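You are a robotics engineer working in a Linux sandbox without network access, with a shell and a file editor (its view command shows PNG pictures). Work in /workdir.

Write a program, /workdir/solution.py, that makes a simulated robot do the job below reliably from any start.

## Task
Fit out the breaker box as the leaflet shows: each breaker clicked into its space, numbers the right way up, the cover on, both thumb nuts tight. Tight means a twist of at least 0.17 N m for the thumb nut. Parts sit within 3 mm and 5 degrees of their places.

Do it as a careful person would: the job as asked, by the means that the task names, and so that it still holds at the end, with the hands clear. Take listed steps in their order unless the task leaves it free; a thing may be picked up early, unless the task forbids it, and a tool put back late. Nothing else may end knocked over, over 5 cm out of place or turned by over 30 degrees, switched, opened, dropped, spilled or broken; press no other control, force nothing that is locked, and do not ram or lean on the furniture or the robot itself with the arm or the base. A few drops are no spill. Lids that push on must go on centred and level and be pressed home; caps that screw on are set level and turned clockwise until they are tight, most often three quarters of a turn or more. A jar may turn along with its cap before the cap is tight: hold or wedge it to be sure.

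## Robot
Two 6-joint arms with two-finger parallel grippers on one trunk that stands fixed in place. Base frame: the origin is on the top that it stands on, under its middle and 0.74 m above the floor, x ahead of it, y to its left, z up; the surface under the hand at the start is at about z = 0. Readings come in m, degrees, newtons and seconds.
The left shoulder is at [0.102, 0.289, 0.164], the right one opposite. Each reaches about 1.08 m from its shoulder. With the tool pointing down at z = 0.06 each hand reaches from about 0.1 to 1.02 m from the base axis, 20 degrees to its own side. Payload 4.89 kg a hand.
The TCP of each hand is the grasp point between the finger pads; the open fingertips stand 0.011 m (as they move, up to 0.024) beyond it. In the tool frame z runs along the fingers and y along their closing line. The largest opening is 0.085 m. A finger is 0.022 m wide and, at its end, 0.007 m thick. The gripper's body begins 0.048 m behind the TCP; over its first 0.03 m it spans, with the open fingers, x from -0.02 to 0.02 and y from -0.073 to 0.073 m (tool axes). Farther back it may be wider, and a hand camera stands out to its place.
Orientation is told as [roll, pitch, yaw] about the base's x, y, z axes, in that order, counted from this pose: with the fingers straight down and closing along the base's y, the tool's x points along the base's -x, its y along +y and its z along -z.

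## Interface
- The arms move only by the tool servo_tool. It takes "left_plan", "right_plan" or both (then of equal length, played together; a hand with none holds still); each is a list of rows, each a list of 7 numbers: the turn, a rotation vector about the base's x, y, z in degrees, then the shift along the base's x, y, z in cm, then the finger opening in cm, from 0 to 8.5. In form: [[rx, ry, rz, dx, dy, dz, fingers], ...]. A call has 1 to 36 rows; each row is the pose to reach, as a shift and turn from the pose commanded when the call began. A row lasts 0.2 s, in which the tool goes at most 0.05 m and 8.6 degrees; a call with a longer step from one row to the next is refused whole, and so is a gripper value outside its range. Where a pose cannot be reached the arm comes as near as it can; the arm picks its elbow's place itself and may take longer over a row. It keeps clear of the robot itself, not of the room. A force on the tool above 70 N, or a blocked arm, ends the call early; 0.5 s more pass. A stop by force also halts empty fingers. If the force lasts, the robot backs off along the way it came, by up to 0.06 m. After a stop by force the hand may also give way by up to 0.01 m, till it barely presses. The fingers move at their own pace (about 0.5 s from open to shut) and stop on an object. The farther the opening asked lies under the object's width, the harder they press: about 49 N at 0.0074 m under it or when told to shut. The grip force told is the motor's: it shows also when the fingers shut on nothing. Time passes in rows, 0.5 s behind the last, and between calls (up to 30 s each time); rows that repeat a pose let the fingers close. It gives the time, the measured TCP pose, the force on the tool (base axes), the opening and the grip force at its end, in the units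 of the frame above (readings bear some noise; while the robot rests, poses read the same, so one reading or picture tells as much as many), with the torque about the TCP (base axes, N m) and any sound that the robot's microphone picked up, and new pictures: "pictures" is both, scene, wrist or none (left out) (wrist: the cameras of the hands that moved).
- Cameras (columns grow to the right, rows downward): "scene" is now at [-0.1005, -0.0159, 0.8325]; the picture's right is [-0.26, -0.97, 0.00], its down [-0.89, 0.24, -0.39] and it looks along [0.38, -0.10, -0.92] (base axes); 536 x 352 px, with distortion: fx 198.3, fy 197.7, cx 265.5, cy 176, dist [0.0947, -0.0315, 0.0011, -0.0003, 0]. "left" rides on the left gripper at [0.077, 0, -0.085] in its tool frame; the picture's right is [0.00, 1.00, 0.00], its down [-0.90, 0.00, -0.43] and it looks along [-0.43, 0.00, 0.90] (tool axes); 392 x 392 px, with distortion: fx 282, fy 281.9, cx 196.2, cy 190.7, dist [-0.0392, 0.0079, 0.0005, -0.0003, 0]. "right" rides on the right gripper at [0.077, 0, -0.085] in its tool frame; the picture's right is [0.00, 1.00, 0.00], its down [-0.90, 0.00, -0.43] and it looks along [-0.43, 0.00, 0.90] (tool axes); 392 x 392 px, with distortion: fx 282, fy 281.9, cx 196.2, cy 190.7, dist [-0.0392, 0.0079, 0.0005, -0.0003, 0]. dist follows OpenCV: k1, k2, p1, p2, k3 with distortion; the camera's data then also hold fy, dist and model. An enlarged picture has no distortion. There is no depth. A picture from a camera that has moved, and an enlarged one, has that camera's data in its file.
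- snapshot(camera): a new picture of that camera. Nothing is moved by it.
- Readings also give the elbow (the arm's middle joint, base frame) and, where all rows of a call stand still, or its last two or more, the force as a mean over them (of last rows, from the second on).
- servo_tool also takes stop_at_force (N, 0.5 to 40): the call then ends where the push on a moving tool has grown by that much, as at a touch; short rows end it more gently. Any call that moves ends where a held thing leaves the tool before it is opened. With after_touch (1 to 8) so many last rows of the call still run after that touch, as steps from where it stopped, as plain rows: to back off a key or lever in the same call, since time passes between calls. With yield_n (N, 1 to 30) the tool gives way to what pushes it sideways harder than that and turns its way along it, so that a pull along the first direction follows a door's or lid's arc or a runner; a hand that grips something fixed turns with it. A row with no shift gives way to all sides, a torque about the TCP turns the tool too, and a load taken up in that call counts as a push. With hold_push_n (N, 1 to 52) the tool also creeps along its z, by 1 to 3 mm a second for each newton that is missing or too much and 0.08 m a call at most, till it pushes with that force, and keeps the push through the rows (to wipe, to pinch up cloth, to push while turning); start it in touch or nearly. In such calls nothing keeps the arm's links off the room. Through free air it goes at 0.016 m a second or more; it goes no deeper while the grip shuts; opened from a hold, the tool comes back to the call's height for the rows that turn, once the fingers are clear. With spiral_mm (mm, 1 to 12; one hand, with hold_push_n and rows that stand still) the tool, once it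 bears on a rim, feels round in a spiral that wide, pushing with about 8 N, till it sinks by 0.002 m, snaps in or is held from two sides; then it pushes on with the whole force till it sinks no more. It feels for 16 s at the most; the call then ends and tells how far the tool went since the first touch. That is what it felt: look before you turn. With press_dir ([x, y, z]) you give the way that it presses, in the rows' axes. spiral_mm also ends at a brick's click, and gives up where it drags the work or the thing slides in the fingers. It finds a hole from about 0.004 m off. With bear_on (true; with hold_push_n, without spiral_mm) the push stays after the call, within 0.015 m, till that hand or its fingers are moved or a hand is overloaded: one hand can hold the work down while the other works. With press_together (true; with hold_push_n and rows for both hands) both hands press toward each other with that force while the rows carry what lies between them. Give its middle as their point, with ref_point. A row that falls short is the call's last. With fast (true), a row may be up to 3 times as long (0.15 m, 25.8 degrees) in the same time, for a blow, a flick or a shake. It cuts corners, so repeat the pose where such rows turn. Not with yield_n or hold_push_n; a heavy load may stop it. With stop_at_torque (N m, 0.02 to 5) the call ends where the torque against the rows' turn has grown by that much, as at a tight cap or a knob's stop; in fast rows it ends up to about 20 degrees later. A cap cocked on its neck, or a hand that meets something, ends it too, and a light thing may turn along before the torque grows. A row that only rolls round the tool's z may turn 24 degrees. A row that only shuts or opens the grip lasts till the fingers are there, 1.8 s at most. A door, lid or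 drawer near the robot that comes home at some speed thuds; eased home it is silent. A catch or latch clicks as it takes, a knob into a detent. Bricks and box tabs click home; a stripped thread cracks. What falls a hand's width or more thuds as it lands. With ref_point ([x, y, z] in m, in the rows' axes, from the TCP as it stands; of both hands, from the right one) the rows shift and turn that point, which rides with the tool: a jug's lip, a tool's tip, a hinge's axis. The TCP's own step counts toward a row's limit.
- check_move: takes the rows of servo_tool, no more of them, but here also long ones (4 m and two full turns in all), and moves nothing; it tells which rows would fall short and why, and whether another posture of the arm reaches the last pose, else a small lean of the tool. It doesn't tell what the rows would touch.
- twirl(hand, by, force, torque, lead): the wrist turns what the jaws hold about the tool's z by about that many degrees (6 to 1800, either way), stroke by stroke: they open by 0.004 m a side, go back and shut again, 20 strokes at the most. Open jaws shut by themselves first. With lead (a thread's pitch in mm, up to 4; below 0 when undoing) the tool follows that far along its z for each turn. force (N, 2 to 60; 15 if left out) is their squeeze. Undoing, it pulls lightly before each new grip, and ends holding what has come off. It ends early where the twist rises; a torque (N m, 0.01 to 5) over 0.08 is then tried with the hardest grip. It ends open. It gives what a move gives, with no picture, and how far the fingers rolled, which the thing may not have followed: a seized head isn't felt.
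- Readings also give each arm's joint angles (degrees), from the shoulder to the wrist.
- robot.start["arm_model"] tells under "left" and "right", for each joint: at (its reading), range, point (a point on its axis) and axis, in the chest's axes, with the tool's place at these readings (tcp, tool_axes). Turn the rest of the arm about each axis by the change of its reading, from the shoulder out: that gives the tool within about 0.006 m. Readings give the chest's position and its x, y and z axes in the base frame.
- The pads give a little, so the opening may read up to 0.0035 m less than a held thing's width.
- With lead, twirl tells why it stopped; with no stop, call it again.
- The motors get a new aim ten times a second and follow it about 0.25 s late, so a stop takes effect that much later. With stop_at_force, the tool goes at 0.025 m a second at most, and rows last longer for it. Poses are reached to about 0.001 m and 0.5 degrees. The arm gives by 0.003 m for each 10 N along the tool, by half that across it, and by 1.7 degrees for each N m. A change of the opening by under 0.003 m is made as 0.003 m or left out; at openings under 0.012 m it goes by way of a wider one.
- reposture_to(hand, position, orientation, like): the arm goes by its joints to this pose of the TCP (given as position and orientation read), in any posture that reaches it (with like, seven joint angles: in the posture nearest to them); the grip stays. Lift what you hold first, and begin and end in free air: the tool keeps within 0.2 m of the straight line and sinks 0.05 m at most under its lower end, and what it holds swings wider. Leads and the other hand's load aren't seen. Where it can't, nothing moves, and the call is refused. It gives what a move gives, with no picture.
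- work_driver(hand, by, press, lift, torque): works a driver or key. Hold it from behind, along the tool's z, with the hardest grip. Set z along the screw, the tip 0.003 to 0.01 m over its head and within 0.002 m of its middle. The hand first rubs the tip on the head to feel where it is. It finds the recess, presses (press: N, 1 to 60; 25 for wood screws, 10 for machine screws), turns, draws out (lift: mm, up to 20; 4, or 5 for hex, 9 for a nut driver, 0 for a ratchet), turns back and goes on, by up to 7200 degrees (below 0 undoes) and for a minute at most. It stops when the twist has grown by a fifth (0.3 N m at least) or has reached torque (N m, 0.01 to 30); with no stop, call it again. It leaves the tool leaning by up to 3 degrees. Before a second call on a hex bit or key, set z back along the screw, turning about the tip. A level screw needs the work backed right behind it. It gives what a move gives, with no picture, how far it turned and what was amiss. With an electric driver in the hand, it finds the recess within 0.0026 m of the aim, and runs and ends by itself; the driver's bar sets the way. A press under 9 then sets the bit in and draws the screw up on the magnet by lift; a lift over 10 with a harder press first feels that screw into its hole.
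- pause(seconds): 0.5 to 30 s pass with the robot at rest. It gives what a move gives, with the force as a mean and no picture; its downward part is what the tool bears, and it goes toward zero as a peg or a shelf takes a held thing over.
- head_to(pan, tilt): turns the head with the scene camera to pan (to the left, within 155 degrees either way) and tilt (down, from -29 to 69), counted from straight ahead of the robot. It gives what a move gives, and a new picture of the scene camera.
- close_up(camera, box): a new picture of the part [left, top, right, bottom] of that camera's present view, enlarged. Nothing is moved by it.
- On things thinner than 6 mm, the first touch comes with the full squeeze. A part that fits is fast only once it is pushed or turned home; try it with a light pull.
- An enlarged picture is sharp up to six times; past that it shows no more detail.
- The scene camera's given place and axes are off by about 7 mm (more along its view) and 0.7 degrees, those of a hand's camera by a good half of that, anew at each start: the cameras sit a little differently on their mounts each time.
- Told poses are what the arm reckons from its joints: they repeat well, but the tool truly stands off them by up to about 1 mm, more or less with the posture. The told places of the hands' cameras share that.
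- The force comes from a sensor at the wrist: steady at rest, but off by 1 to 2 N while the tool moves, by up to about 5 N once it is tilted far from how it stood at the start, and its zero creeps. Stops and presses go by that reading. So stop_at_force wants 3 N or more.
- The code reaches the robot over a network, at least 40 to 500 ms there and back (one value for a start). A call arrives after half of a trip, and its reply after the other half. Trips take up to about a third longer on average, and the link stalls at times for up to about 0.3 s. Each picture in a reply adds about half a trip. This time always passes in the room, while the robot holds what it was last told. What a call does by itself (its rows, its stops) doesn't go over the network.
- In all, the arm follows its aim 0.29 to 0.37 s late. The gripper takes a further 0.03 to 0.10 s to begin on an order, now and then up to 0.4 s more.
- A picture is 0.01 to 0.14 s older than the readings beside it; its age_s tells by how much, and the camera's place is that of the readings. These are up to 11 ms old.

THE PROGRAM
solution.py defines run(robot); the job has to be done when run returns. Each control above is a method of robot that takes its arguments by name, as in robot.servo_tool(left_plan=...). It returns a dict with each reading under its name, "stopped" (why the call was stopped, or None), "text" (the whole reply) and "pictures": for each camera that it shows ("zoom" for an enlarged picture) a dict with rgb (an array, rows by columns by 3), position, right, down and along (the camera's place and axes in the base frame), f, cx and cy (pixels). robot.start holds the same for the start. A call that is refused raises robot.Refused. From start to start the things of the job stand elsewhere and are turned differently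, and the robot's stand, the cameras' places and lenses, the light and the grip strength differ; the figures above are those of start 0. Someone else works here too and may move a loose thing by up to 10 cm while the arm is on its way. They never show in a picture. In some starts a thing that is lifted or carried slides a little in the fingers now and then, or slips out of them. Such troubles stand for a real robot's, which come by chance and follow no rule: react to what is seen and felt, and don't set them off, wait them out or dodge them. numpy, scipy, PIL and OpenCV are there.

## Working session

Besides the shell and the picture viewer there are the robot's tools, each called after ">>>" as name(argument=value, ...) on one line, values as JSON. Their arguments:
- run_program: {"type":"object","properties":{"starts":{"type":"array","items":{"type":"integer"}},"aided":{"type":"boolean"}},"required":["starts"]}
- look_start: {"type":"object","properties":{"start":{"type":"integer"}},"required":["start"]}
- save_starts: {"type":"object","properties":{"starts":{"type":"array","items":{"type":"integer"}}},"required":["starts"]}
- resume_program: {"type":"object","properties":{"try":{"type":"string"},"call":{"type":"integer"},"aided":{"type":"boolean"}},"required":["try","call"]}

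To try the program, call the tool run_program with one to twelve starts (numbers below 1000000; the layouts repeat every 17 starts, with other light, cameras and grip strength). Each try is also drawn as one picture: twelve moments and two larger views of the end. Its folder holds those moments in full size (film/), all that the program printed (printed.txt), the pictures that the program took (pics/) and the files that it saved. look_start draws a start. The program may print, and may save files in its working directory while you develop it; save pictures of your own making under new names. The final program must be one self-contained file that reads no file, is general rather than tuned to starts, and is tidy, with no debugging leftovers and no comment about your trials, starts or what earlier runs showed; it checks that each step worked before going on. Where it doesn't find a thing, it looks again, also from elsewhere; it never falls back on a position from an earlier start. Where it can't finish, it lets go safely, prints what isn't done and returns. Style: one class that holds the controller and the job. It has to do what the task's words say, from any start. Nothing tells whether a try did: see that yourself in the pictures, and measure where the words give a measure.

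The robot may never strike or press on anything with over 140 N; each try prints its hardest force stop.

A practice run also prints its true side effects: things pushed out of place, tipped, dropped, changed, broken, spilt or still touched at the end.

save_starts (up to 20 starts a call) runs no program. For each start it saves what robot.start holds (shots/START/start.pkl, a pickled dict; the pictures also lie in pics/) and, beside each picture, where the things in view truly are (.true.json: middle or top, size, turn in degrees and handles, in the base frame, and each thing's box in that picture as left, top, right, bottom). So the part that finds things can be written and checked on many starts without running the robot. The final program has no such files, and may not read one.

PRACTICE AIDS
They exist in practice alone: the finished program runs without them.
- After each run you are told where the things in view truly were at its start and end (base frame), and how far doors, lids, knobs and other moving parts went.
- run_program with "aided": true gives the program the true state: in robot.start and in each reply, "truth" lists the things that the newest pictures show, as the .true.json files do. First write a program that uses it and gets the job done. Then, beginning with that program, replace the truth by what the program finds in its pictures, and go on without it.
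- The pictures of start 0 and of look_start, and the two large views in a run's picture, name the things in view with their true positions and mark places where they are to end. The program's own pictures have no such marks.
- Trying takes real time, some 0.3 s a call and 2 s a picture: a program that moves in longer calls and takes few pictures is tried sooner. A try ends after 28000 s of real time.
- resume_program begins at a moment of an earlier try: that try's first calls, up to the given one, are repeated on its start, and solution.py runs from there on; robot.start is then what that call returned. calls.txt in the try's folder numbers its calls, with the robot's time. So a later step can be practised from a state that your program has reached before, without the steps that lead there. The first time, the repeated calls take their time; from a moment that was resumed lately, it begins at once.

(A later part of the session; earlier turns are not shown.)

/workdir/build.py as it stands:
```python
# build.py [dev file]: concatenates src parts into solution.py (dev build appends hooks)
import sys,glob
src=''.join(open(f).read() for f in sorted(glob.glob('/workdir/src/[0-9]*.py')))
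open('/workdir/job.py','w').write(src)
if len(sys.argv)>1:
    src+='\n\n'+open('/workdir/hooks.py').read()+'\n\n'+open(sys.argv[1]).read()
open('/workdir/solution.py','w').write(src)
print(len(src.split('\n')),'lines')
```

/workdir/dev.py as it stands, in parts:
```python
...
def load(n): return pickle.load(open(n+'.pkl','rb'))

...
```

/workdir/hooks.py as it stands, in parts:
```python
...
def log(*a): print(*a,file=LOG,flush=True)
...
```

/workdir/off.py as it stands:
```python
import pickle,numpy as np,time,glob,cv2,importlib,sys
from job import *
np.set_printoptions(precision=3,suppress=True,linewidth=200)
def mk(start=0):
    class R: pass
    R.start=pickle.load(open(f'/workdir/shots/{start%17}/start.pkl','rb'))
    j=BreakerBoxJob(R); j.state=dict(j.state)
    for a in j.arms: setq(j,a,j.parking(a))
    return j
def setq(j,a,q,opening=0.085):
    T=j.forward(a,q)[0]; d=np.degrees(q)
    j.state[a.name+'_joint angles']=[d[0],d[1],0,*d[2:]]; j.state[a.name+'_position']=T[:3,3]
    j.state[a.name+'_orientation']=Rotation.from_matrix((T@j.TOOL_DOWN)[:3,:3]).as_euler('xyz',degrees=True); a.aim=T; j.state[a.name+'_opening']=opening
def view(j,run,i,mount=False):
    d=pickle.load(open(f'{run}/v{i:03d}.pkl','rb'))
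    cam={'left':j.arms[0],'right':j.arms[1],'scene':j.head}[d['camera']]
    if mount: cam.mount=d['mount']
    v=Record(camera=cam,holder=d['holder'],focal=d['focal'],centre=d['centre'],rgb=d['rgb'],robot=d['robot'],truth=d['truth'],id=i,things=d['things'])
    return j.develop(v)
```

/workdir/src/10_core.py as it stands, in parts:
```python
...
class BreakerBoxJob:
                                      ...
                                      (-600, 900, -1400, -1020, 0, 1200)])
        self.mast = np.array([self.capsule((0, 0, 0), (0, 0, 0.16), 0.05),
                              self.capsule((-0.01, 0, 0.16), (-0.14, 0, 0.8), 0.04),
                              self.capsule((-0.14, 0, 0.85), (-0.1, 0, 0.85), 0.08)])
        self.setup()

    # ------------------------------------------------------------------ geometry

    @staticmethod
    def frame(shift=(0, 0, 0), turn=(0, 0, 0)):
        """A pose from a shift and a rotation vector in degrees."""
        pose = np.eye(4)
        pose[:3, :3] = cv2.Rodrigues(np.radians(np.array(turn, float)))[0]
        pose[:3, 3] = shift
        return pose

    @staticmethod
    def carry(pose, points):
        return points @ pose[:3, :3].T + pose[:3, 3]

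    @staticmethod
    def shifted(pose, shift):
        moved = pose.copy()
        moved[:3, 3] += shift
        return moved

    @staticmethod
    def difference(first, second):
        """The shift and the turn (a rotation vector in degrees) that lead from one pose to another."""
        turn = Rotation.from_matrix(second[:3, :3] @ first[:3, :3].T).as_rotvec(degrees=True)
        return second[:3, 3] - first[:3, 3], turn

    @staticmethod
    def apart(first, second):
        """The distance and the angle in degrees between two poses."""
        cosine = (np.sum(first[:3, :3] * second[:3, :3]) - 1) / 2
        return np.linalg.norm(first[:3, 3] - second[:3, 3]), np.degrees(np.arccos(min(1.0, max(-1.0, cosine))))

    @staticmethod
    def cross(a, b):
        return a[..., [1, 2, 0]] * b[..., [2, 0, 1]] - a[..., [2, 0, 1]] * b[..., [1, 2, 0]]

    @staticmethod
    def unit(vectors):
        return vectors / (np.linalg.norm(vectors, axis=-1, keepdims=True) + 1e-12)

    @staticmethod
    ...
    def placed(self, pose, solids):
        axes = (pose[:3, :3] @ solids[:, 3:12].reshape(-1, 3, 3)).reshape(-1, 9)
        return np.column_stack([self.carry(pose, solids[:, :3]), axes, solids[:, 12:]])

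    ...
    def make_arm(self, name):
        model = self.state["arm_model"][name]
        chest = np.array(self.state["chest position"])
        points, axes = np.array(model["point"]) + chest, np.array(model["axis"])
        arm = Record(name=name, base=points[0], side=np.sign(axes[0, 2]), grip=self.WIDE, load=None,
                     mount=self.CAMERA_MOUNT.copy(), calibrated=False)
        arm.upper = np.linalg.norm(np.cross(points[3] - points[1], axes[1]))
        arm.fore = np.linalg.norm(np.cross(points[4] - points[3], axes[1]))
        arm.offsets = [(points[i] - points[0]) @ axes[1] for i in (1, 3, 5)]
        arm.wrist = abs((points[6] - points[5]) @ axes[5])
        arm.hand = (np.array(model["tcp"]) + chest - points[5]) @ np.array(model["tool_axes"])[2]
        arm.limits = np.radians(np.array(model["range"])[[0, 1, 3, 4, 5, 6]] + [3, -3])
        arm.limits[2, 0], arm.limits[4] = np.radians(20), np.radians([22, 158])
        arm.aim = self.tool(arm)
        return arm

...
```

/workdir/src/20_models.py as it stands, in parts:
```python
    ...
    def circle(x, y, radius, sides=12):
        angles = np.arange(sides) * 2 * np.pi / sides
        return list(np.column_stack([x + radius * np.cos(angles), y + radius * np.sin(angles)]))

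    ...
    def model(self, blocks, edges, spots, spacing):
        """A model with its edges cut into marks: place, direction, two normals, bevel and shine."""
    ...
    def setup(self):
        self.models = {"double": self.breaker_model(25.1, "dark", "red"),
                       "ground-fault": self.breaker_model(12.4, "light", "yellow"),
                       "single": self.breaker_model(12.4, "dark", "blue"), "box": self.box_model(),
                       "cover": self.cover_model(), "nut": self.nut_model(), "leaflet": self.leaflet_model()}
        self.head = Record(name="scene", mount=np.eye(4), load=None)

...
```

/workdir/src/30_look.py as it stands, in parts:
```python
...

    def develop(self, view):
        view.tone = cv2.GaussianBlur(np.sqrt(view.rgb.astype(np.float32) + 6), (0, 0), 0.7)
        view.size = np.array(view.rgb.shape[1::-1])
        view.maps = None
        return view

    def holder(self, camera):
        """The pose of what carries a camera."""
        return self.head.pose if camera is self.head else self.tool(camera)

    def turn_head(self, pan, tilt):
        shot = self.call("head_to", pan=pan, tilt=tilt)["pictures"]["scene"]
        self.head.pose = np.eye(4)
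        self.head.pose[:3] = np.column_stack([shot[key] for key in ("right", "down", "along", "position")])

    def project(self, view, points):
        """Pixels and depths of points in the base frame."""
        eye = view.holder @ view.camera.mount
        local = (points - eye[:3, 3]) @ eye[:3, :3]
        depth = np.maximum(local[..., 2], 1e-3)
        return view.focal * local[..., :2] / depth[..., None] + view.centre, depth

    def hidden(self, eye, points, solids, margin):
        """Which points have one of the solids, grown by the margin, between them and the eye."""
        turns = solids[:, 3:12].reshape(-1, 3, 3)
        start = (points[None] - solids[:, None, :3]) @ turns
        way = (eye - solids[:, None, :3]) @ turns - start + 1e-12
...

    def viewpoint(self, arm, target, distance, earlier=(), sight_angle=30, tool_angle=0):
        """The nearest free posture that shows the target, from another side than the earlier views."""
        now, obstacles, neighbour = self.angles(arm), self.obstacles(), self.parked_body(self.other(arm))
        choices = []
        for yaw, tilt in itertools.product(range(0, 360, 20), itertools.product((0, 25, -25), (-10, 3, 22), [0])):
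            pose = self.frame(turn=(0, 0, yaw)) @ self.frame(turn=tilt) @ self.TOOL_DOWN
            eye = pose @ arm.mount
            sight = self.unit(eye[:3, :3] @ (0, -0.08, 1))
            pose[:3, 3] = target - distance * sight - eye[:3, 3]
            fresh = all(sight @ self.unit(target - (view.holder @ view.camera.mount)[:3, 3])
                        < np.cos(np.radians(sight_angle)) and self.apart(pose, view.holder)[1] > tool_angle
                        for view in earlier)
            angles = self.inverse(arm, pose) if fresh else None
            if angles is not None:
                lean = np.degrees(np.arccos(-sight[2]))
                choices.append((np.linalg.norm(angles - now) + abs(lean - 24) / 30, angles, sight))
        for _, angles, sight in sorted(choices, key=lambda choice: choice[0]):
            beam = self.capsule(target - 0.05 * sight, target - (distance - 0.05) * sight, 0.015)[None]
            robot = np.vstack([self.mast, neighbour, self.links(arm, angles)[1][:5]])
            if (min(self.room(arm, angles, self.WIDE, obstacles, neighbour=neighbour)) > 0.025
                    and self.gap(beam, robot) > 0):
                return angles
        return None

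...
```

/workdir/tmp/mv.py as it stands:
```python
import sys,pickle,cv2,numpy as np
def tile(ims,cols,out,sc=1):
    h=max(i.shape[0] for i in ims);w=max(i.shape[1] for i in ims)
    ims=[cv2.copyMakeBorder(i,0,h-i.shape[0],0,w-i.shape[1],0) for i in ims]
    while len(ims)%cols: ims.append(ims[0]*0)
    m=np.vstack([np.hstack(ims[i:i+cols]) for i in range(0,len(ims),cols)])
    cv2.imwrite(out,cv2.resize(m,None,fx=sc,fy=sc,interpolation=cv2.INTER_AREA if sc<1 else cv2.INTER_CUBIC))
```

View /workdir/tmp/m.png

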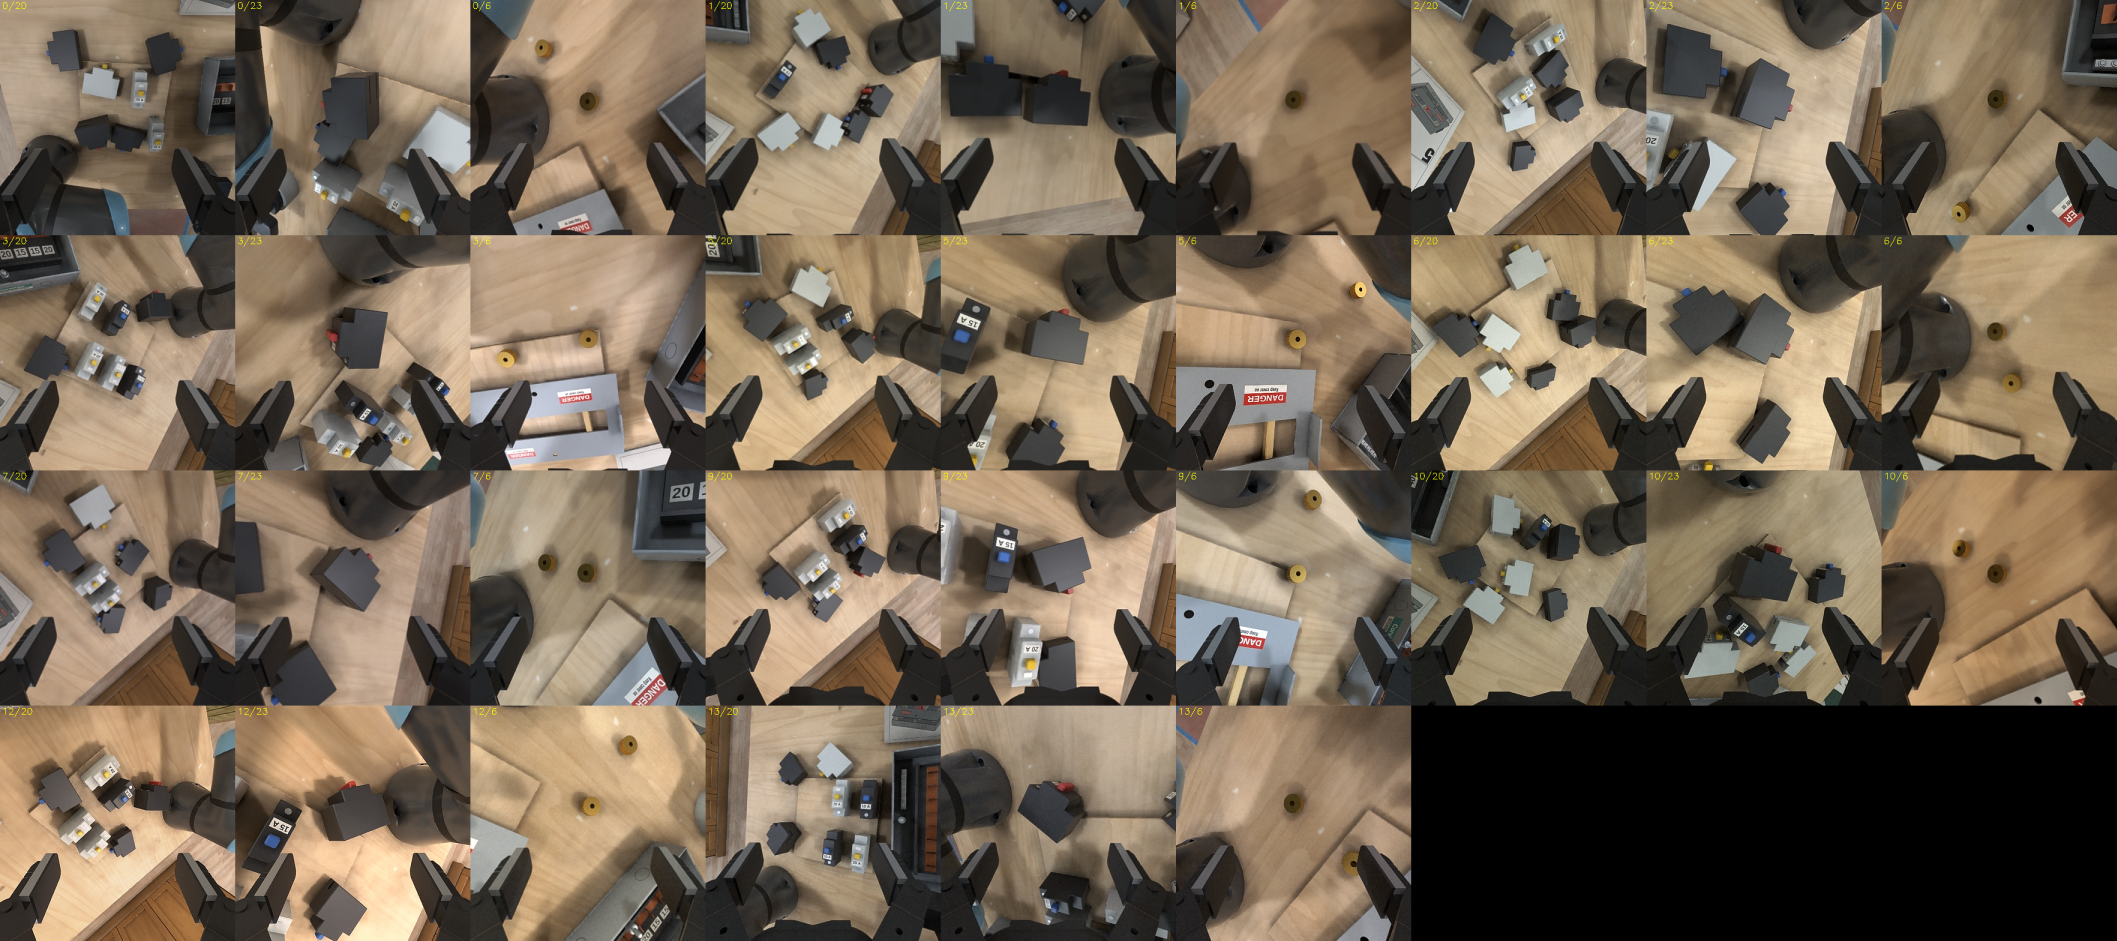

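```bash
cd /workdir; python - <<'E'
import sys; sys.path.insert(0,'tmp')
from mv import *
np.set_printoptions(precision=2,suppress=True,linewidth=200)
from scipy.ndimage import gaussian_filter
for s in (0,1,2,3,5,7,10,12):
    o={}
    for i in (1,2,3,4,6,8,10,12,15,17,20,21,23,25,27):
        d=pickle.load(open(f'runs/010_start{s}/v{i:03d}.pkl','rb')); l=np.log(cv2.GaussianBlur(d['rgb'].astype(np.float32),(0,0),1)+8).reshape(-1,3)
        w=l[:,0]-l[:,2]; ok=(l[:,1]>np.log(70))&(w>0.2)&(w<0.9)&(l[:,0]<np.log(255))
        m=np.median(np.c_[l[ok,0]-l[ok,1],l[ok,1]-l[ok,2],np.exp(l[ok,1])],0)
        o.setdefault(d['camera'][0],[]).append('%.2f/%.2f/%d'%tuple(m))
    print(s,' | '.join(k+' '+' '.join(v) for k,v in o.items()))
ims=[]
for s,i in ((0,23),(1,20),(3,23),(7,23),(10,23),(12,23),(7,6),(3,6),(12,2),(5,12)):
    d=pickle.load(open(f'runs/010_start{s}/v{i:03d}.pkl','rb')); l=np.log(cv2.GaussianBlur(d['rgb'].astype(np.float32),(0,0),1)+8)
    w=l[...,0]-l[...,2]; ok=(l[...,1]>np.log(70))&(w>0.2)&(w<0.9)
    m=np.median(l[ok],0); l-=m; a=l[...,0]-l[...,1]; b=l[...,1]-l[...,2]
    ims.append(d['rgb'][:392,:392,::-1])
    for f in (a+b,b-a): ims.append(cv2.applyColorMap(np.clip(128+f[:392,:392]*220,0,255).astype(np.uint8),cv2.COLORMAP_TURBO))
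tile(ims,6,'tmp/m.png',0.7)
E
```

```text
0 s 0.13/0.21/125 0.13/0.19/124 0.13/0.20/128 | r 0.17/0.23/157 0.17/0.21/144 0.17/0.21/137 0.19/0.22/113 0.18/0.22/130 | l 0.14/0.20/112 0.14/0.20/124 0.13/0.17/130 0.13/0.19/131 0.13/0.18/145 0.13/0.19/138 0.12/0.16/144
1 s 0.16/0.25/139 0.15/0.23/143 0.16/0.24/138 | r 0.19/0.26/147 0.18/0.25/124 0.18/0.25/137 0.19/0.27/120 0.19/0.26/111 | l 0.12/0.23/126 0.12/0.22/135 0.12/0.20/151 0.12/0.21/147 0.11/0.19/131 0.12/0.21/152 0.11/0.19/153
2 s 0.12/0.22/141 0.12/0.21/141 0.12/0.22/141 | r 0.14/0.26/136 0.14/0.24/131 0.13/0.24/162 0.15/0.25/114 0.15/0.25/119 | l 0.12/0.22/133 0.12/0.21/142 0.11/0.20/154 0.11/0.19/160 0.10/0.17/167 0.13/0.22/128 0.11/0.19/166
3 s 0.19/0.20/149 0.19/0.19/149 0.18/0.19/150 | r 0.15/0.17/175 0.15/0.17/167 0.14/0.15/164 0.15/0.16/125 0.16/0.18/151 | l 0.15/0.21/133 0.15/0.20/141 0.14/0.18/145 0.15/0.19/136 0.15/0.20/142 0.15/0.20/157 0.15/0.19/154
5 s 0.01/0.21/120 0.01/0.20/96 0.05/0.31/101 | r 0.18/0.24/161 0.17/0.23/142 0.18/0.24/124 0.18/0.23/142 0.19/0.25/121 | l 0.16/0.27/114 0.16/0.27/128 0.15/0.26/155 0.15/0.25/140 0.14/0.23/153 0.15/0.26/148 0.15/0.26/138
7 s 0.17/0.20/157 0.16/0.18/151 0.16/0.19/158 | r 0.10/0.18/158 0.10/0.17/146 0.10/0.18/147 0.12/0.18/117 0.11/0.18/132 | l 0.17/0.20/107 0.16/0.19/120 0.16/0.18/138 0.16/0.17/125 0.15/0.15/143 0.16/0.17/132 0.16/0.18/118
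10 s 0.21/0.32/124 0.21/0.30/119 0.21/0.33/126 | r 0.22/0.33/142 0.22/0.33/136 0.22/0.32/148 0.20/0.28/120 0.23/0.32/118 | l 0.11/0.26/108 0.11/0.26/122 0.10/0.23/134 0.10/0.24/137 0.10/0.24/137 0.10/0.24/132 0.09/0.22/135
12 s 0.18/0.25/171 0.18/0.25/162 0.17/0.25/171 | r 0.16/0.27/170 0.16/0.26/174 0.17/0.26/169 0.18/0.28/137 0.17/0.25/145 | l 0.21/0.29/146 0.21/0.28/149 0.20/0.26/162 0.19/0.24/158 0.21/0.26/145 0.21/0.27/152 0.20/0.24/168
```

View /workdir/tmp/m.png

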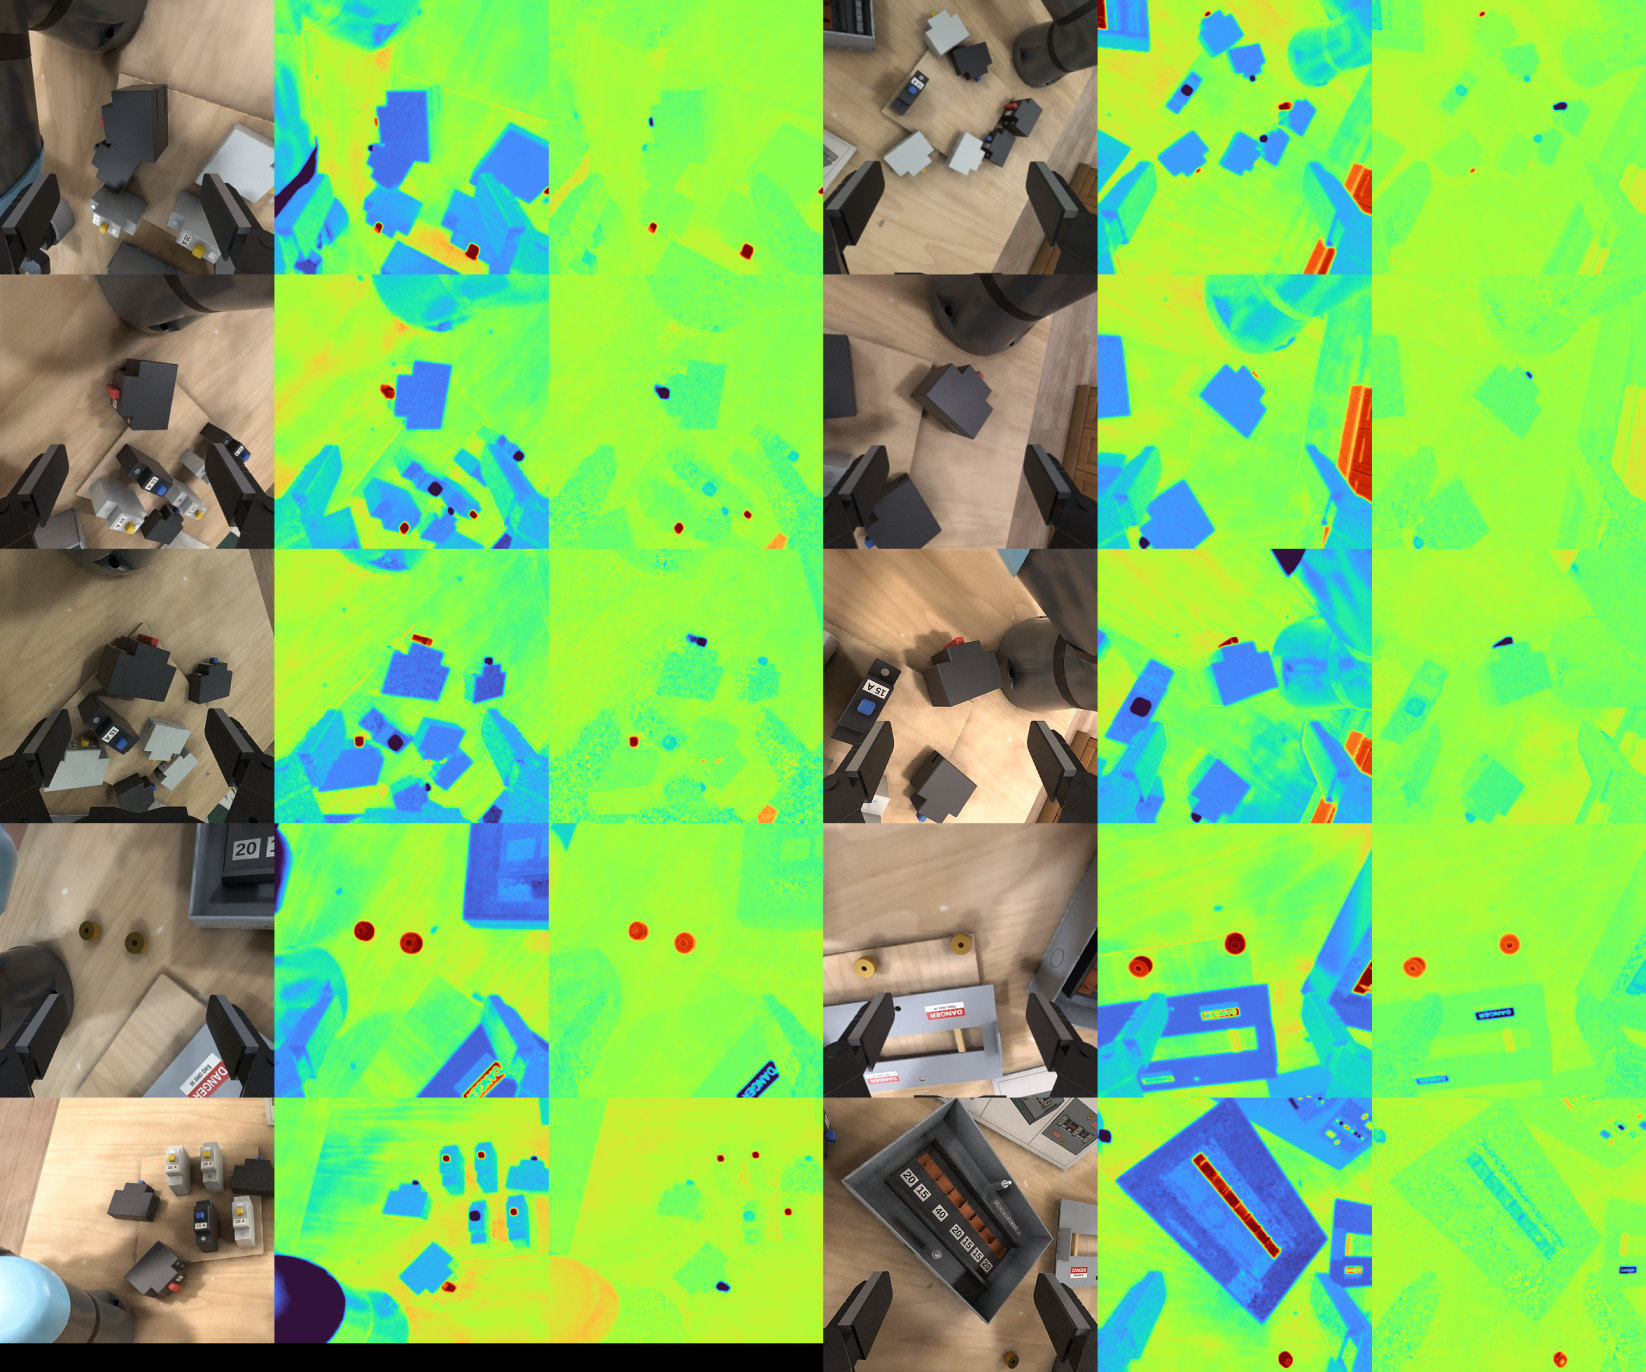

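```bash
cd /workdir; python - <<'E'
s=open('/workdir/src/30_look.py').read()
old=s[s.index("    def develop(self, view):"):s.index("    def holder(self")]
new='''    def develop(self, view):
        """Adds the picture's tones, for edges, and its colours as told from those of the wooden top."""
        rgb = cv2.GaussianBlur(view.rgb.astype(np.float32), (0, 0), 0.7)
        view.size = np.array(rgb.shape[1::-1])
        view.tone = np.sqrt(rgb + 6) @ np.array([[0.3, 1.2, -0.6], [0.45, 0, 1.2], [0.25, -1.2, -0.6]], np.float32)
        red, green, blue = np.log(rgb + 8).transpose(2, 0, 1)
        light, warm, yellow = (red + green + blue) / 3, red - blue, 2 * green - red - blue
        lit = light > np.log(60)
        if view.camera.wood is None:
            wood = lit & (abs(warm - np.percentile(warm[lit], 80)) < 0.12)
            view.camera.wood = [np.median(channel[wood]) for channel in (light, warm, yellow)]
        warm, yellow = warm - view.camera.wood[1], yellow - view.camera.wood[2]
        wood = lit & (abs(warm) < 0.1)
        light = light - (np.median(light[wood]) if wood.mean() > 0.1 else view.camera.wood[0])
        view.colours = np.dstack([0.6 * light, warm, 0.7 * yellow])
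        grey = (-warm - 0.17) / 0.1
        tints = {"wood": (0.17 - abs(warm)) / 0.1, "grey": grey,
                 "dark": np.maximum(np.minimum(grey, (-light - 0.25) / 0.2), (-light - 0.75) / 0.3),
                 "light": np.minimum((-warm - 0.12) / 0.1, (light + 0.6) / 0.25),
                 "red": (-yellow - 0.25) / 0.15, "yellow": np.minimum(yellow - 0.2, warm - 0.15) / 0.15,
                 "blue": (-warm - 0.6) / 0.15, "copper": (warm - 0.15) / 0.15,
                 "brass": np.minimum(yellow - 0.12, warm - 0.1) / 0.08}
        view.tints = np.clip(np.dstack([tints[name] for name in self.TINTS]), -1, 1)
        return view

'''
s=s.replace(old,new)
old=s[s.index("    def project(self"):s.index("    def viewpoint(")]
new='''    @staticmethod
    def eye(view):
        return view.holder @ view.camera.mount

    def project(self, view, points):
        """Pixels and depths of points in the base frame."""
        eye = self.eye(view)
        local = (points - eye[:3, 3]) @ eye[:3, :3]
        depth = np.maximum(local[..., 2], 1e-3)
        return view.focal * local[..., :2] / depth[..., None] + view.centre, depth

    @staticmethod
    def sample(image, pixels):
        """An image's values between its pixels; zero outside."""
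        grid = pixels.astype(np.float32).reshape(len(pixels), -1, 2)
        values = cv2.remap(image, grid, None, cv2.INTER_LINEAR)
        return values.reshape(pixels.shape[:-1] + image.shape[2:])

    @staticmethod
    def hidden(eye, points, solids, margin):
        """Which points have one of the solids, grown by the margin, between them and the eye."""
        turns = solids[:, 3:12].reshape(-1, 3, 3)
        start = (points[None] - solids[:, None, :3]) @ turns
        way = (eye - solids[:, None, :3]) @ turns - start + 1e-12
        half = (solids[:, 12:15] + solids[:, 15:] * [1, 1, 0.7] + margin)[:, None]
        near, far = (-np.sign(way) * half - start) / way, (np.sign(way) * half - start) / way
        miss = abs(start[..., 0] * way[..., 1] - start[..., 1] * way[..., 0]) / np.hypot(way[..., 0], way[..., 1])
        beside_round = (solids[:, 15:] > 0) & (miss > half[..., 0])
        return ((np.maximum(near.max(2), 0) < np.minimum(far.min(2), 1)) & ~beside_round).any(0)

'''
s=s.replace(old,new).replace("(view.holder @ view.camera.mount)[:3, 3]","self.eye(view)[:3, 3]")
open('/workdir/src/30_look.py','w').write(s)
s=open('/workdir/src/10_core.py').read()
s=s.replace("mount=self.CAMERA_MOUNT.copy(), calibrated=False)","mount=self.CAMERA_MOUNT.copy(), wood=None, calibrated=False)")
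open('/workdir/src/10_core.py','w').write(s)
s=open('/workdir/src/20_models.py').read()
s=s.replace('mount=np.eye(4), load=None)','mount=np.eye(4), wood=None)')
open('/workdir/src/20_models.py','w').write(s)
E
cat > src/40_fit.py <<'E'

    # ------------------------------------------------------------------ fitting models to pictures

    def visible_marks(self, model, pose, view, others):
        """The model's marks that a view shows, each put on the side of its bevel that draws the edge."""
        marks, eye = model.marks, self.eye(view)[:3, 3]
        points = self.carry(pose, marks[:, :3])
        toward = self.unit(eye - points) @ pose[:3, :3]
        first, second = (marks[:, 6:9] * toward).sum(1), (marks[:, 9:12] * toward).sum(1)
        pixels = self.project(view, points)[0]
        shown = (np.maximum(first, second) > 0.1) & (pixels > 4).all(1) & (pixels < view.size - 5).all(1)
        shown &= abs((marks[:, 3:6] * toward).sum(1)) < 0.93
        for solids, margin in ((self.placed(pose, model.solids), -0.0004), (others, 0.0005), (view.robot, 0.002)):
            shown[shown] = ~self.hidden(eye, points[shown], solids, margin)
        share = np.where(np.minimum(first, second) > 0.15, 0.5, (first > second) == (first + second > 0))[:, None]
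        marks = marks.copy()
        marks[:, :3] -= marks[:, 12:13] * (share * marks[:, 6:9] + (1 - share) * marks[:, 9:12])
        return marks[shown]

    def match(self, marks, pose, view, reach):
        """For each mark: the nearest clear edge across it within reach, the way across, and its weight."""
        points = self.carry(pose, marks[:, :3])
        pixels, depth = self.project(view, points)
        along = self.unit(self.project(view, points + 1e-4 * marks[:, 3:6] @ pose[:3, :3].T)[0] - pixels)
        across = along[:, ::-1] * [1, -1]
        span = max(2.0, reach * view.focal / np.median(depth))
        offsets = np.arange(-np.ceil(span) - 1, np.ceil(span) + 1.1, 0.5)
        grid = (pixels[:, None, None] + offsets[:, None, None] * across[:, None, None]
                + np.array([[-1.5], [0], [1.5]]) * along[:, None, None])
        tones = self.sample(view.tone, grid).mean(2)
        slopes = tones[:, 2:] - tones[:, :-2]
        strength = np.linalg.norm(slopes, axis=2)
        left, middle, right = strength[:, :-2], strength[:, 1:-1], strength[:, 2:]
        peaks = (middle >= left) & (middle > right) & (slopes[:, 1:-1, 0] * marks[:, 13:] >= 0)
        merit = peaks * middle / (middle + 0.4) * np.exp(-(offsets[2:-2] / span) ** 2)
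        best = (np.arange(len(marks)), merit.argmax(1))
        left, middle, right = left[best], middle[best], right[best]
        found = offsets[2:-2][best[1]] + 0.25 * (left - right) / np.minimum(left + right - 2 * middle, -1e-6)
        weight = peaks[best] * np.clip((middle - 0.08) / 0.25, 0, 1)
        return pixels + np.clip(found, -span - 1, span + 1)[:, None] * across, across, weight, span

    def fit(self, model, pose, views, spread, reaches, others=None, camera=None):
        """Moves a model onto the edges in the views; with a camera given, its mount is adjusted too.

        `spread` is how far off the pose may be: mm along and degrees about the base's axes.
        Gives the pose, the share of its marks that lie on an edge, and how many marks were seen.
        """
        others = self.table if others is None else others
        pivot = model.marks[:, :3].mean(0)
        start = pose @ self.frame(pivot)
        firmness = np.r_[spread, [5, 5, 5, 0.7, 0.7, 0.7] if camera else [1e-6] * 6] ** -2.0
        scale = np.tile(np.repeat([0.001, np.pi / 180], 3), 2)
        nominal = np.eye(4) if camera in (None, self.head) else self.CAMERA_MOUNT
        support, count = 0.0, 0
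        for step, reach in enumerate(reaches):
            if step % 3 == 0:
                shown = [(view, self.visible_marks(model, pose, view, others)) for view in views]
                shown = [(view, marks) for view, marks in shown if len(marks)]
            matches = [self.match(marks, pose, view, reach / 1000) for view, marks in shown]
            for _ in range(3):
                centre = pose @ self.frame(pivot)
                shift, turn = self.difference(start, centre)
                slip, twist = self.difference(np.eye(4), np.linalg.inv(nominal) @ (camera.mount if camera else nominal))
                normal = np.diag(firmness)
                pull = -firmness * np.r_[shift * 1000, turn, slip * 1000, twist]
                support, count = 0.0, 0
                for (view, marks), (found, across, weight, span) in zip(shown, matches):
                    eye, points = self.eye(view), self.carry(pose, marks[:, :3])
                    local = (points - eye[:3, 3]) @ eye[:3, :3]
                    flat = local[:, :2] / local[:, 2:]
                    error = ((view.focal * flat + view.centre - found) * across).sum(1)
                    slope = np.column_stack([across, -(across * flat).sum(1)]) * view.focal / local[:, 2:]
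                    push = slope @ eye[:3, :3].T
                    rows = np.hstack([push, self.cross(points - centre[:3, 3], push),
                                      (view.camera is camera) * np.hstack([-slope, self.cross(slope, local)])]) * scale
                    trust = weight / (1 + (error / max(0.6, span / 4)) ** 2)
                    normal += rows.T @ (rows * trust[:, None])
                    pull -= rows.T @ (error * trust)
                    tolerance = np.maximum(1.0, 0.0007 * view.focal / local[:, 2])
                    support, count = support + (weight * (abs(error) < tolerance)).sum(), count + len(marks)
                change = np.linalg.solve(normal, pull)
                pose = (self.frame(centre[:3, 3] + change[:3] / 1000, change[3:6])
                        @ self.shifted(pose, -centre[:3, 3]))
                if camera:
                    camera.mount = camera.mount @ self.frame(change[6:9] / 1000, change[9:])
        return pose, support / max(count, 1), count

    def evidence(self, view, known, blur):
        """Maps of a view's colours and edge directions, blank where the robot or a known thing is in the way."""
        eye = self.eye(view)
        pixels = np.dstack(np.meshgrid(*(np.arange(1, size, 3) for size in view.size)))
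        rays = np.dstack([(pixels - view.centre) / view.focal, np.ones(pixels.shape[:2])]) @ eye[:3, :3].T
        ground = (eye[:3, 3] + rays * (0.012 - eye[2, 3]) / np.minimum(rays[..., 2:], -0.05)).reshape(-1, 3)
        covered = self.hidden(eye[:3, 3], ground, np.vstack([view.robot, known]), 0.001).reshape(pixels.shape[:2])
        clear = cv2.resize((~covered).astype(np.float32), tuple(view.size))[..., None]
        width = blur * view.focal / eye[2, 3]
        smooth = cv2.GaussianBlur(view.colours, (0, 0), max(0.5, width / 3))
        down, right = np.gradient(smooth, axis=(0, 1))
        twice = np.dstack([(right ** 2 - down ** 2).sum(2), 2 * (right * down).sum(2)])
        edges = twice / (np.linalg.norm(twice, axis=2, keepdims=True) + (0.1 / max(2.0, width)) ** 2)
        return view.tints * clear, cv2.GaussianBlur(edges, (0, 0), width / 1.5) * (0.3 + 0.7 * clear)

    def rate(self, model, poses, view, maps, marks=None):
        """How well each of many poses agrees with a view's colours or, given marks, with its edges."""
        into = (np.linalg.inv(self.eye(view)) @ poses).astype(np.float32)
        turns, shifts = np.swapaxes(into[:, :3, :3], 1, 2), into[:, None, :3, 3]
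        rows = (model.spots if marks is None else marks).astype(np.float32)
        local = rows[:, :3] @ turns + shifts
        flat = local[..., :2] / np.maximum(local[..., 2:], 1e-3)
        pixels = np.clip(flat * np.float32(view.focal) + np.float32(view.centre) + 0.5, -1, view.size).astype(int)
        inside = ((pixels >= 0) & (pixels < view.size)).all(2)
        u, v = np.minimum(pixels, view.size - 1).transpose(2, 0, 1)
        toward = -self.unit(shifts @ into[:, :3, :3])[:, 0]
        if marks is None:
            weight = np.maximum(toward @ rows[:, 3:6].T, 0) * rows[:, 7]
            value = maps[0][v, u, rows[:, 6].astype(int)]
        else:
            weight = np.maximum(toward @ rows[:, 6:9].T, toward @ rows[:, 9:12].T).clip(0, 0.6)
            way = rows[:, 3:6] @ turns
            x, y = self.unit(way[..., :2] - flat * way[..., 2:]).transpose(2, 0, 1)
            value = maps[1][v, u, 0] * (y * y - x * x) - 2 * maps[1][v, u, 1] * x * y
        return (value * weight * inside).sum(1) / (weight.sum(1) + 1e-6)

    def search(self, model, views, maps, rests, area, step, turn_step):
        """Poses of a model resting in an area (x0, x1, y0, y1), best first, with their scores."""
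        def total(poses, marks=None):
            parts = np.array_split(poses, len(poses) // 4000 + 1)
            return sum(np.concatenate([self.rate(model, part, view, chart, marks) for part in parts])
                       for view, chart in zip(views, maps)) / len(views)

        def spread(turns, cells):
            poses = np.tile(np.array(turns), (len(cells), 1, 1, 1))
            poses[:, :, :2, 3] += cells[:, None]
            return poses.reshape(-1, 4, 4)

        cells = np.dstack(np.meshgrid(np.arange(*area[:2], step), np.arange(*area[2:], step))).reshape(-1, 2)
        rough = [self.frame(turn=(0, 0, yaw)) @ rest for rest in rests[:2] for yaw in (0, 60, 120)]
        promise = total(spread(rough, cells)).reshape(len(cells), -1).max(1)
        cells = cells[np.argsort(-promise)[:max(300, len(cells) // 5)]]
        poses = spread([self.frame(turn=(0, 0, yaw)) @ rest for rest in rests for yaw in range(0, 360, turn_step)],
                       cells)
        scores = total(poses)
        best = np.argsort(-scores)[:12000]
        scores = scores[best] + 1.5 * total(poses[best], model.marks[::max(1, len(model.marks) // 110)])
        order = np.argsort(-scores)
        return poses[best][order], scores[order]
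E
cat >> off.py <<'E'
sys.path.insert(0,'/workdir/tmp')
from mv import tile
def draw(j,v,items,sc=2,others=None):
    im=cv2.resize(v.rgb[:,:,::-1],None,fx=sc,fy=sc,interpolation=cv2.INTER_CUBIC); im=(255*(im/255.)**0.8).astype(np.uint8)
    for k,(m,p) in enumerate(items):
        o=np.vstack([j.table]+[j.placed(q,n.solids) for i,(n,q) in enumerate(items) if i!=k])
        mk_=j.visible_marks(m,p,v,o)
        for u in j.project(v,j.carry(p,mk_[:,:3]))[0]: cv2.circle(im,tuple(np.round(((u+.5)*sc-.5)*8).astype(int)),8,[(0,255,0),(0,0,255),(255,0,255),(255,255,0),(0,255,255),(255,80,0),(0,140,255)][k%7],-1,cv2.LINE_AA,3)
    return im
def yaw(p): return np.degrees(np.arctan2(p[1,0],p[0,0]))
def truth(run,n): return [t for t in pickle.load(open(run+'/truth.pkl','rb')) if t['name'].endswith(n)]
E
python build.py; cat > tmp/e_box.py <<'E'
import sys; sys.path.insert(0,'/workdir')
from off import *
ims=[]
for run in sorted(glob.glob('runs/010_start*'),key=lambda r:int(r.split('start')[1])):
    s=int(run.split('start')[1])
    if s==11: continue
    j=mk(s); V=[view(j,run,i) for i in (1,2,3)]; t=time.time(); m=j.models['box']
    P,S=j.search(m,V[:1],[j.evidence(V[0],j.table,0.007)],[np.eye(4)],(0.1,0.5,-0.3,0.25),0.007,5)
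    p,sup,n=j.fit(m,P[0],V[:1],(10,10,3,0.3,0.3,5),(8,5,3,2))
    tr=truth(run,'box')[0]; alt=[sc for q,sc in zip(P,S) if j.apart(q,P[0])[0]>0.03 or j.apart(q,P[0])[1]>20]
    o=f"{s} S {S[0]:.2f} alt {alt[0]:.2f} sup {sup:.2f} err {(p[:2,3]-tr['centre'][:2])*1000} {(yaw(p)-tr['yaw']+180)%360-180:.1f} t {time.time()-t:.1f}"
    for a,ids in ((j.arms[1],range(10,15)),(j.arms[0],range(15,20))):
        W=[view(j,run,i) for i in ids]; t=time.time(); q=p
        q,sup,n=j.fit(m,q,W,(15,15,3,0.3,0.3,3),(14,10,7,5,3,2,1.5,1.5),camera=a)
        d=j.difference(np.eye(4),np.linalg.inv(j.CAMERA_MOUNT)@a.mount)
        o+=f"\n     {a.name} sup {sup:.2f} n {n} err {(q[:3,3]-[*tr['centre'][:2],0])*1000} tilt {np.degrees(q[:2,2])} yaw {(yaw(q)-tr['yaw']+180)%360-180:.2f} mount {d[0]*1000} {d[1]} t {time.time()-t:.1f}"
        if s in(0,5,7): ims.append(draw(j,W[1],[(m,q)]))
    print(o)
tile(ims,3,'tmp/m.png',0.8)
E
python tmp/e_box.py
```

```text
773 lines
0 S 0.06 alt 0.06 sup 0.00 err [  -2. -210.] 92.0 t 0.8
     right sup 0.37 n 724 err [  -4.054 -210.521    1.552] tilt [0.247 0.382] yaw 90.61 mount [-3.09   1.615 -6.283] [ 0.181  0.244 -0.037] t 0.1
     left sup 0.34 n 1305 err [  -0.916 -213.492    2.984] tilt [0.245 0.271] yaw 90.81 mount [ 2.766 -1.289 -7.08 ] [-0.017  0.633 -0.708] t 0.1
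1 S 0.12 alt 0.10 sup 0.00 err [  34. -295.] 57.0 t 0.7
     right sup 0.15 n 429 err [  31.923 -296.621   -0.209] tilt [-0.065  0.017] yaw 55.20 mount [ 5.549 -1.764  4.979] [ 0.044  0.587 -0.18 ] t 0.0
     left sup 0.28 n 641 err [  40.504 -290.656    6.58 ] tilt [-0.133 -0.006] yaw 58.38 mount [-0.083  4.175 13.423] [-0.629 -0.589 -1.285] t 0.1
2 S 0.11 alt 0.10 sup 0.00 err [  53. -244.] -117.0 t 0.7
     right sup 0.22 n 794 err [  54.176 -249.706   -1.106] tilt [-0.109  0.103] yaw -118.97 mount [-10.557   2.503  -7.332] [0.045 0.243 0.244] t 0.1
     left sup 0.23 n 981 err [  57.474 -253.03     0.83 ] tilt [ 0.072 -0.213] yaw -117.09 mount [  0.373  -5.044 -16.55 ] [-1.267  0.374 -1.205] t 0.1
3 S 0.12 alt 0.11 sup 0.00 err [  53. -263.] -64.0 t 0.7
     right sup 0.31 n 1135 err [  47.024 -272.417    0.768] tilt [0.913 0.172] yaw -65.69 mount [ -9.054 -12.742 -16.751] [-2.05   0.324  1.643] t 0.1
     left sup 0.21 n 929 err [  52.394 -268.551    1.313] tilt [0.362 0.446] yaw -66.27 mount [-6.291 -7.932 -6.696] [-1.483  1.078  0.18 ] t 0.1
5 S 0.11 alt 0.08 sup 0.00 err [  11. -242.] -138.0 t 0.6
     right sup 0.19 n 1105 err [   4.902 -250.781    1.257] tilt [ 0.288 -0.184] yaw -138.49 mount [  5.794  -2.206 -20.052] [-1.132 -0.652  0.153] t 0.1
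     left sup 0.14 n 1276 err [  10.276 -241.038    4.205] tilt [ 0.128 -0.518] yaw -139.70 mount [ -0.44  -10.477  -1.82 ] [-2.083  0.048 -0.322] t 0.1
6 S 0.13 alt 0.10 sup 0.00 err [  30. -217.] 99.0 t 0.6
     right sup 0.35 n 831 err [  19.105 -217.45     1.975] tilt [0.138 0.227] yaw 90.00 mount [  1.66    5.375 -11.503] [ 0.085  0.206 -0.236] t 0.1
     left sup 0.24 n 1127 err [  31.866 -221.494   -7.703] tilt [-0.408  0.437] yaw 94.70 mount [-1.176  0.076 -5.896] [ 0.563  0.813 -0.796] t 0.1
7 S 0.10 alt 0.08 sup 0.00 err [  58. -230.] 59.0 t 0.7
     right sup 0.14 n 1074 err [  56.445 -223.771    8.293] tilt [ 0.237 -0.026] yaw 60.42 mount [  4.328  -5.882 -11.068] [-2.811 -0.832 -1.246] t 0.1
     left sup 0.16 n 1043 err [  62.21  -227.784   -0.649] tilt [0.178 0.053] yaw 60.52 mount [-3.824 -5.108  2.852] [-0.971  1.383  0.132] t 0.1
9 S 0.09 alt 0.07 sup 0.00 err [  32. -254.] 111.0 t 0.6
     right sup 0.15 n 936 err [  32.509 -250.126    2.785] tilt [ 0.083 -0.098] yaw 113.51 mount [ 2.344  2.313 -7.726] [ 0.173 -0.248  0.111] t 0.1
     left sup 0.09 n 839 err [  33.793 -256.048   -5.947] tilt [0.083 0.119] yaw 112.47 mount [ -0.98   -0.69  -11.283] [0.242 0.646 0.695] t 0.1
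10 S 0.15 alt 0.12 sup 0.00 err [  26. -265.] -108.0 t 0.6
     right sup 0.22 n 805 err [  26.197 -268.856    1.571] tilt [0.16  0.187] yaw -108.61 mount [-12.762  -0.937  -5.499] [-0.68   2.062  1.45 ] t 0.1
     left sup 0.29 n 883 err [  25.523 -270.218  -11.056] tilt [ 0.034 -0.011] yaw -108.93 mount [ 4.763 -5.386 -6.895] [-0.019 -0.182  0.572] t 0.1
12 S 0.09 alt 0.07 sup 0.00 err [  32. -237.] -62.0 t 0.8
     right sup 0.14 n 867 err [  32.541 -237.15     2.087] tilt [-0.014 -0.157] yaw -61.92 mount [-5.854 -3.557 -0.865] [-1.01   0.719  0.018] t 0.1
     left sup 0.15 n 1104 err [  31.487 -235.649   -1.496] tilt [0.037 0.183] yaw -62.62 mount [-2.252 -8.796  8.124] [-1.111  0.474 -0.557] t 0.1
13 S 0.19 alt 0.16 sup 0.00 err [  11. -329.] 85.0 t 0.7
     right sup 0.36 n 110 err [  17.75  -325.682    1.332] tilt [ 0.047 -0.065] yaw 87.27 mount [-0.607  1.178  3.746] [-0.058  0.044  0.283] t 0.0
     left sup 0.28 n 360 err [  14.123 -340.081   -2.49 ] tilt [ 0.22  -0.113] yaw 84.84 mount [ 6.107 -2.332 -7.007] [-0.156 -0.557 -0.36 ] t 0.1
```

```bash
cd /workdir; ls runs/010_start5/film | head -20; python - <<'E'
from off import *
j=mk(5); ims=[]
for run,i in (('runs/009_start4',20),('runs/010_start1',15),('runs/010_start5',10),('runs/010_start5',1)):
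    v=view(j,run,i); im=cv2.resize(v.rgb[:,:,::-1],None,fx=1.5,fy=1.5); ims.append(im)
f=sorted(glob.glob('runs/010_start5/film/*'))
ims+= [cv2.resize(cv2.imread(x),(804,588)) for x in (f[4],f[-1])]
tile(ims,3,'tmp/m.png',0.75)
E
```

```text
00_0s.png
01_15s.png
02_17s.png
03_31s.png
04_44s.png
05_61s.png
06_69s.png
07_84s.png
08_98s.png
09_113s.png
10_119s.png
11_132s.png
```

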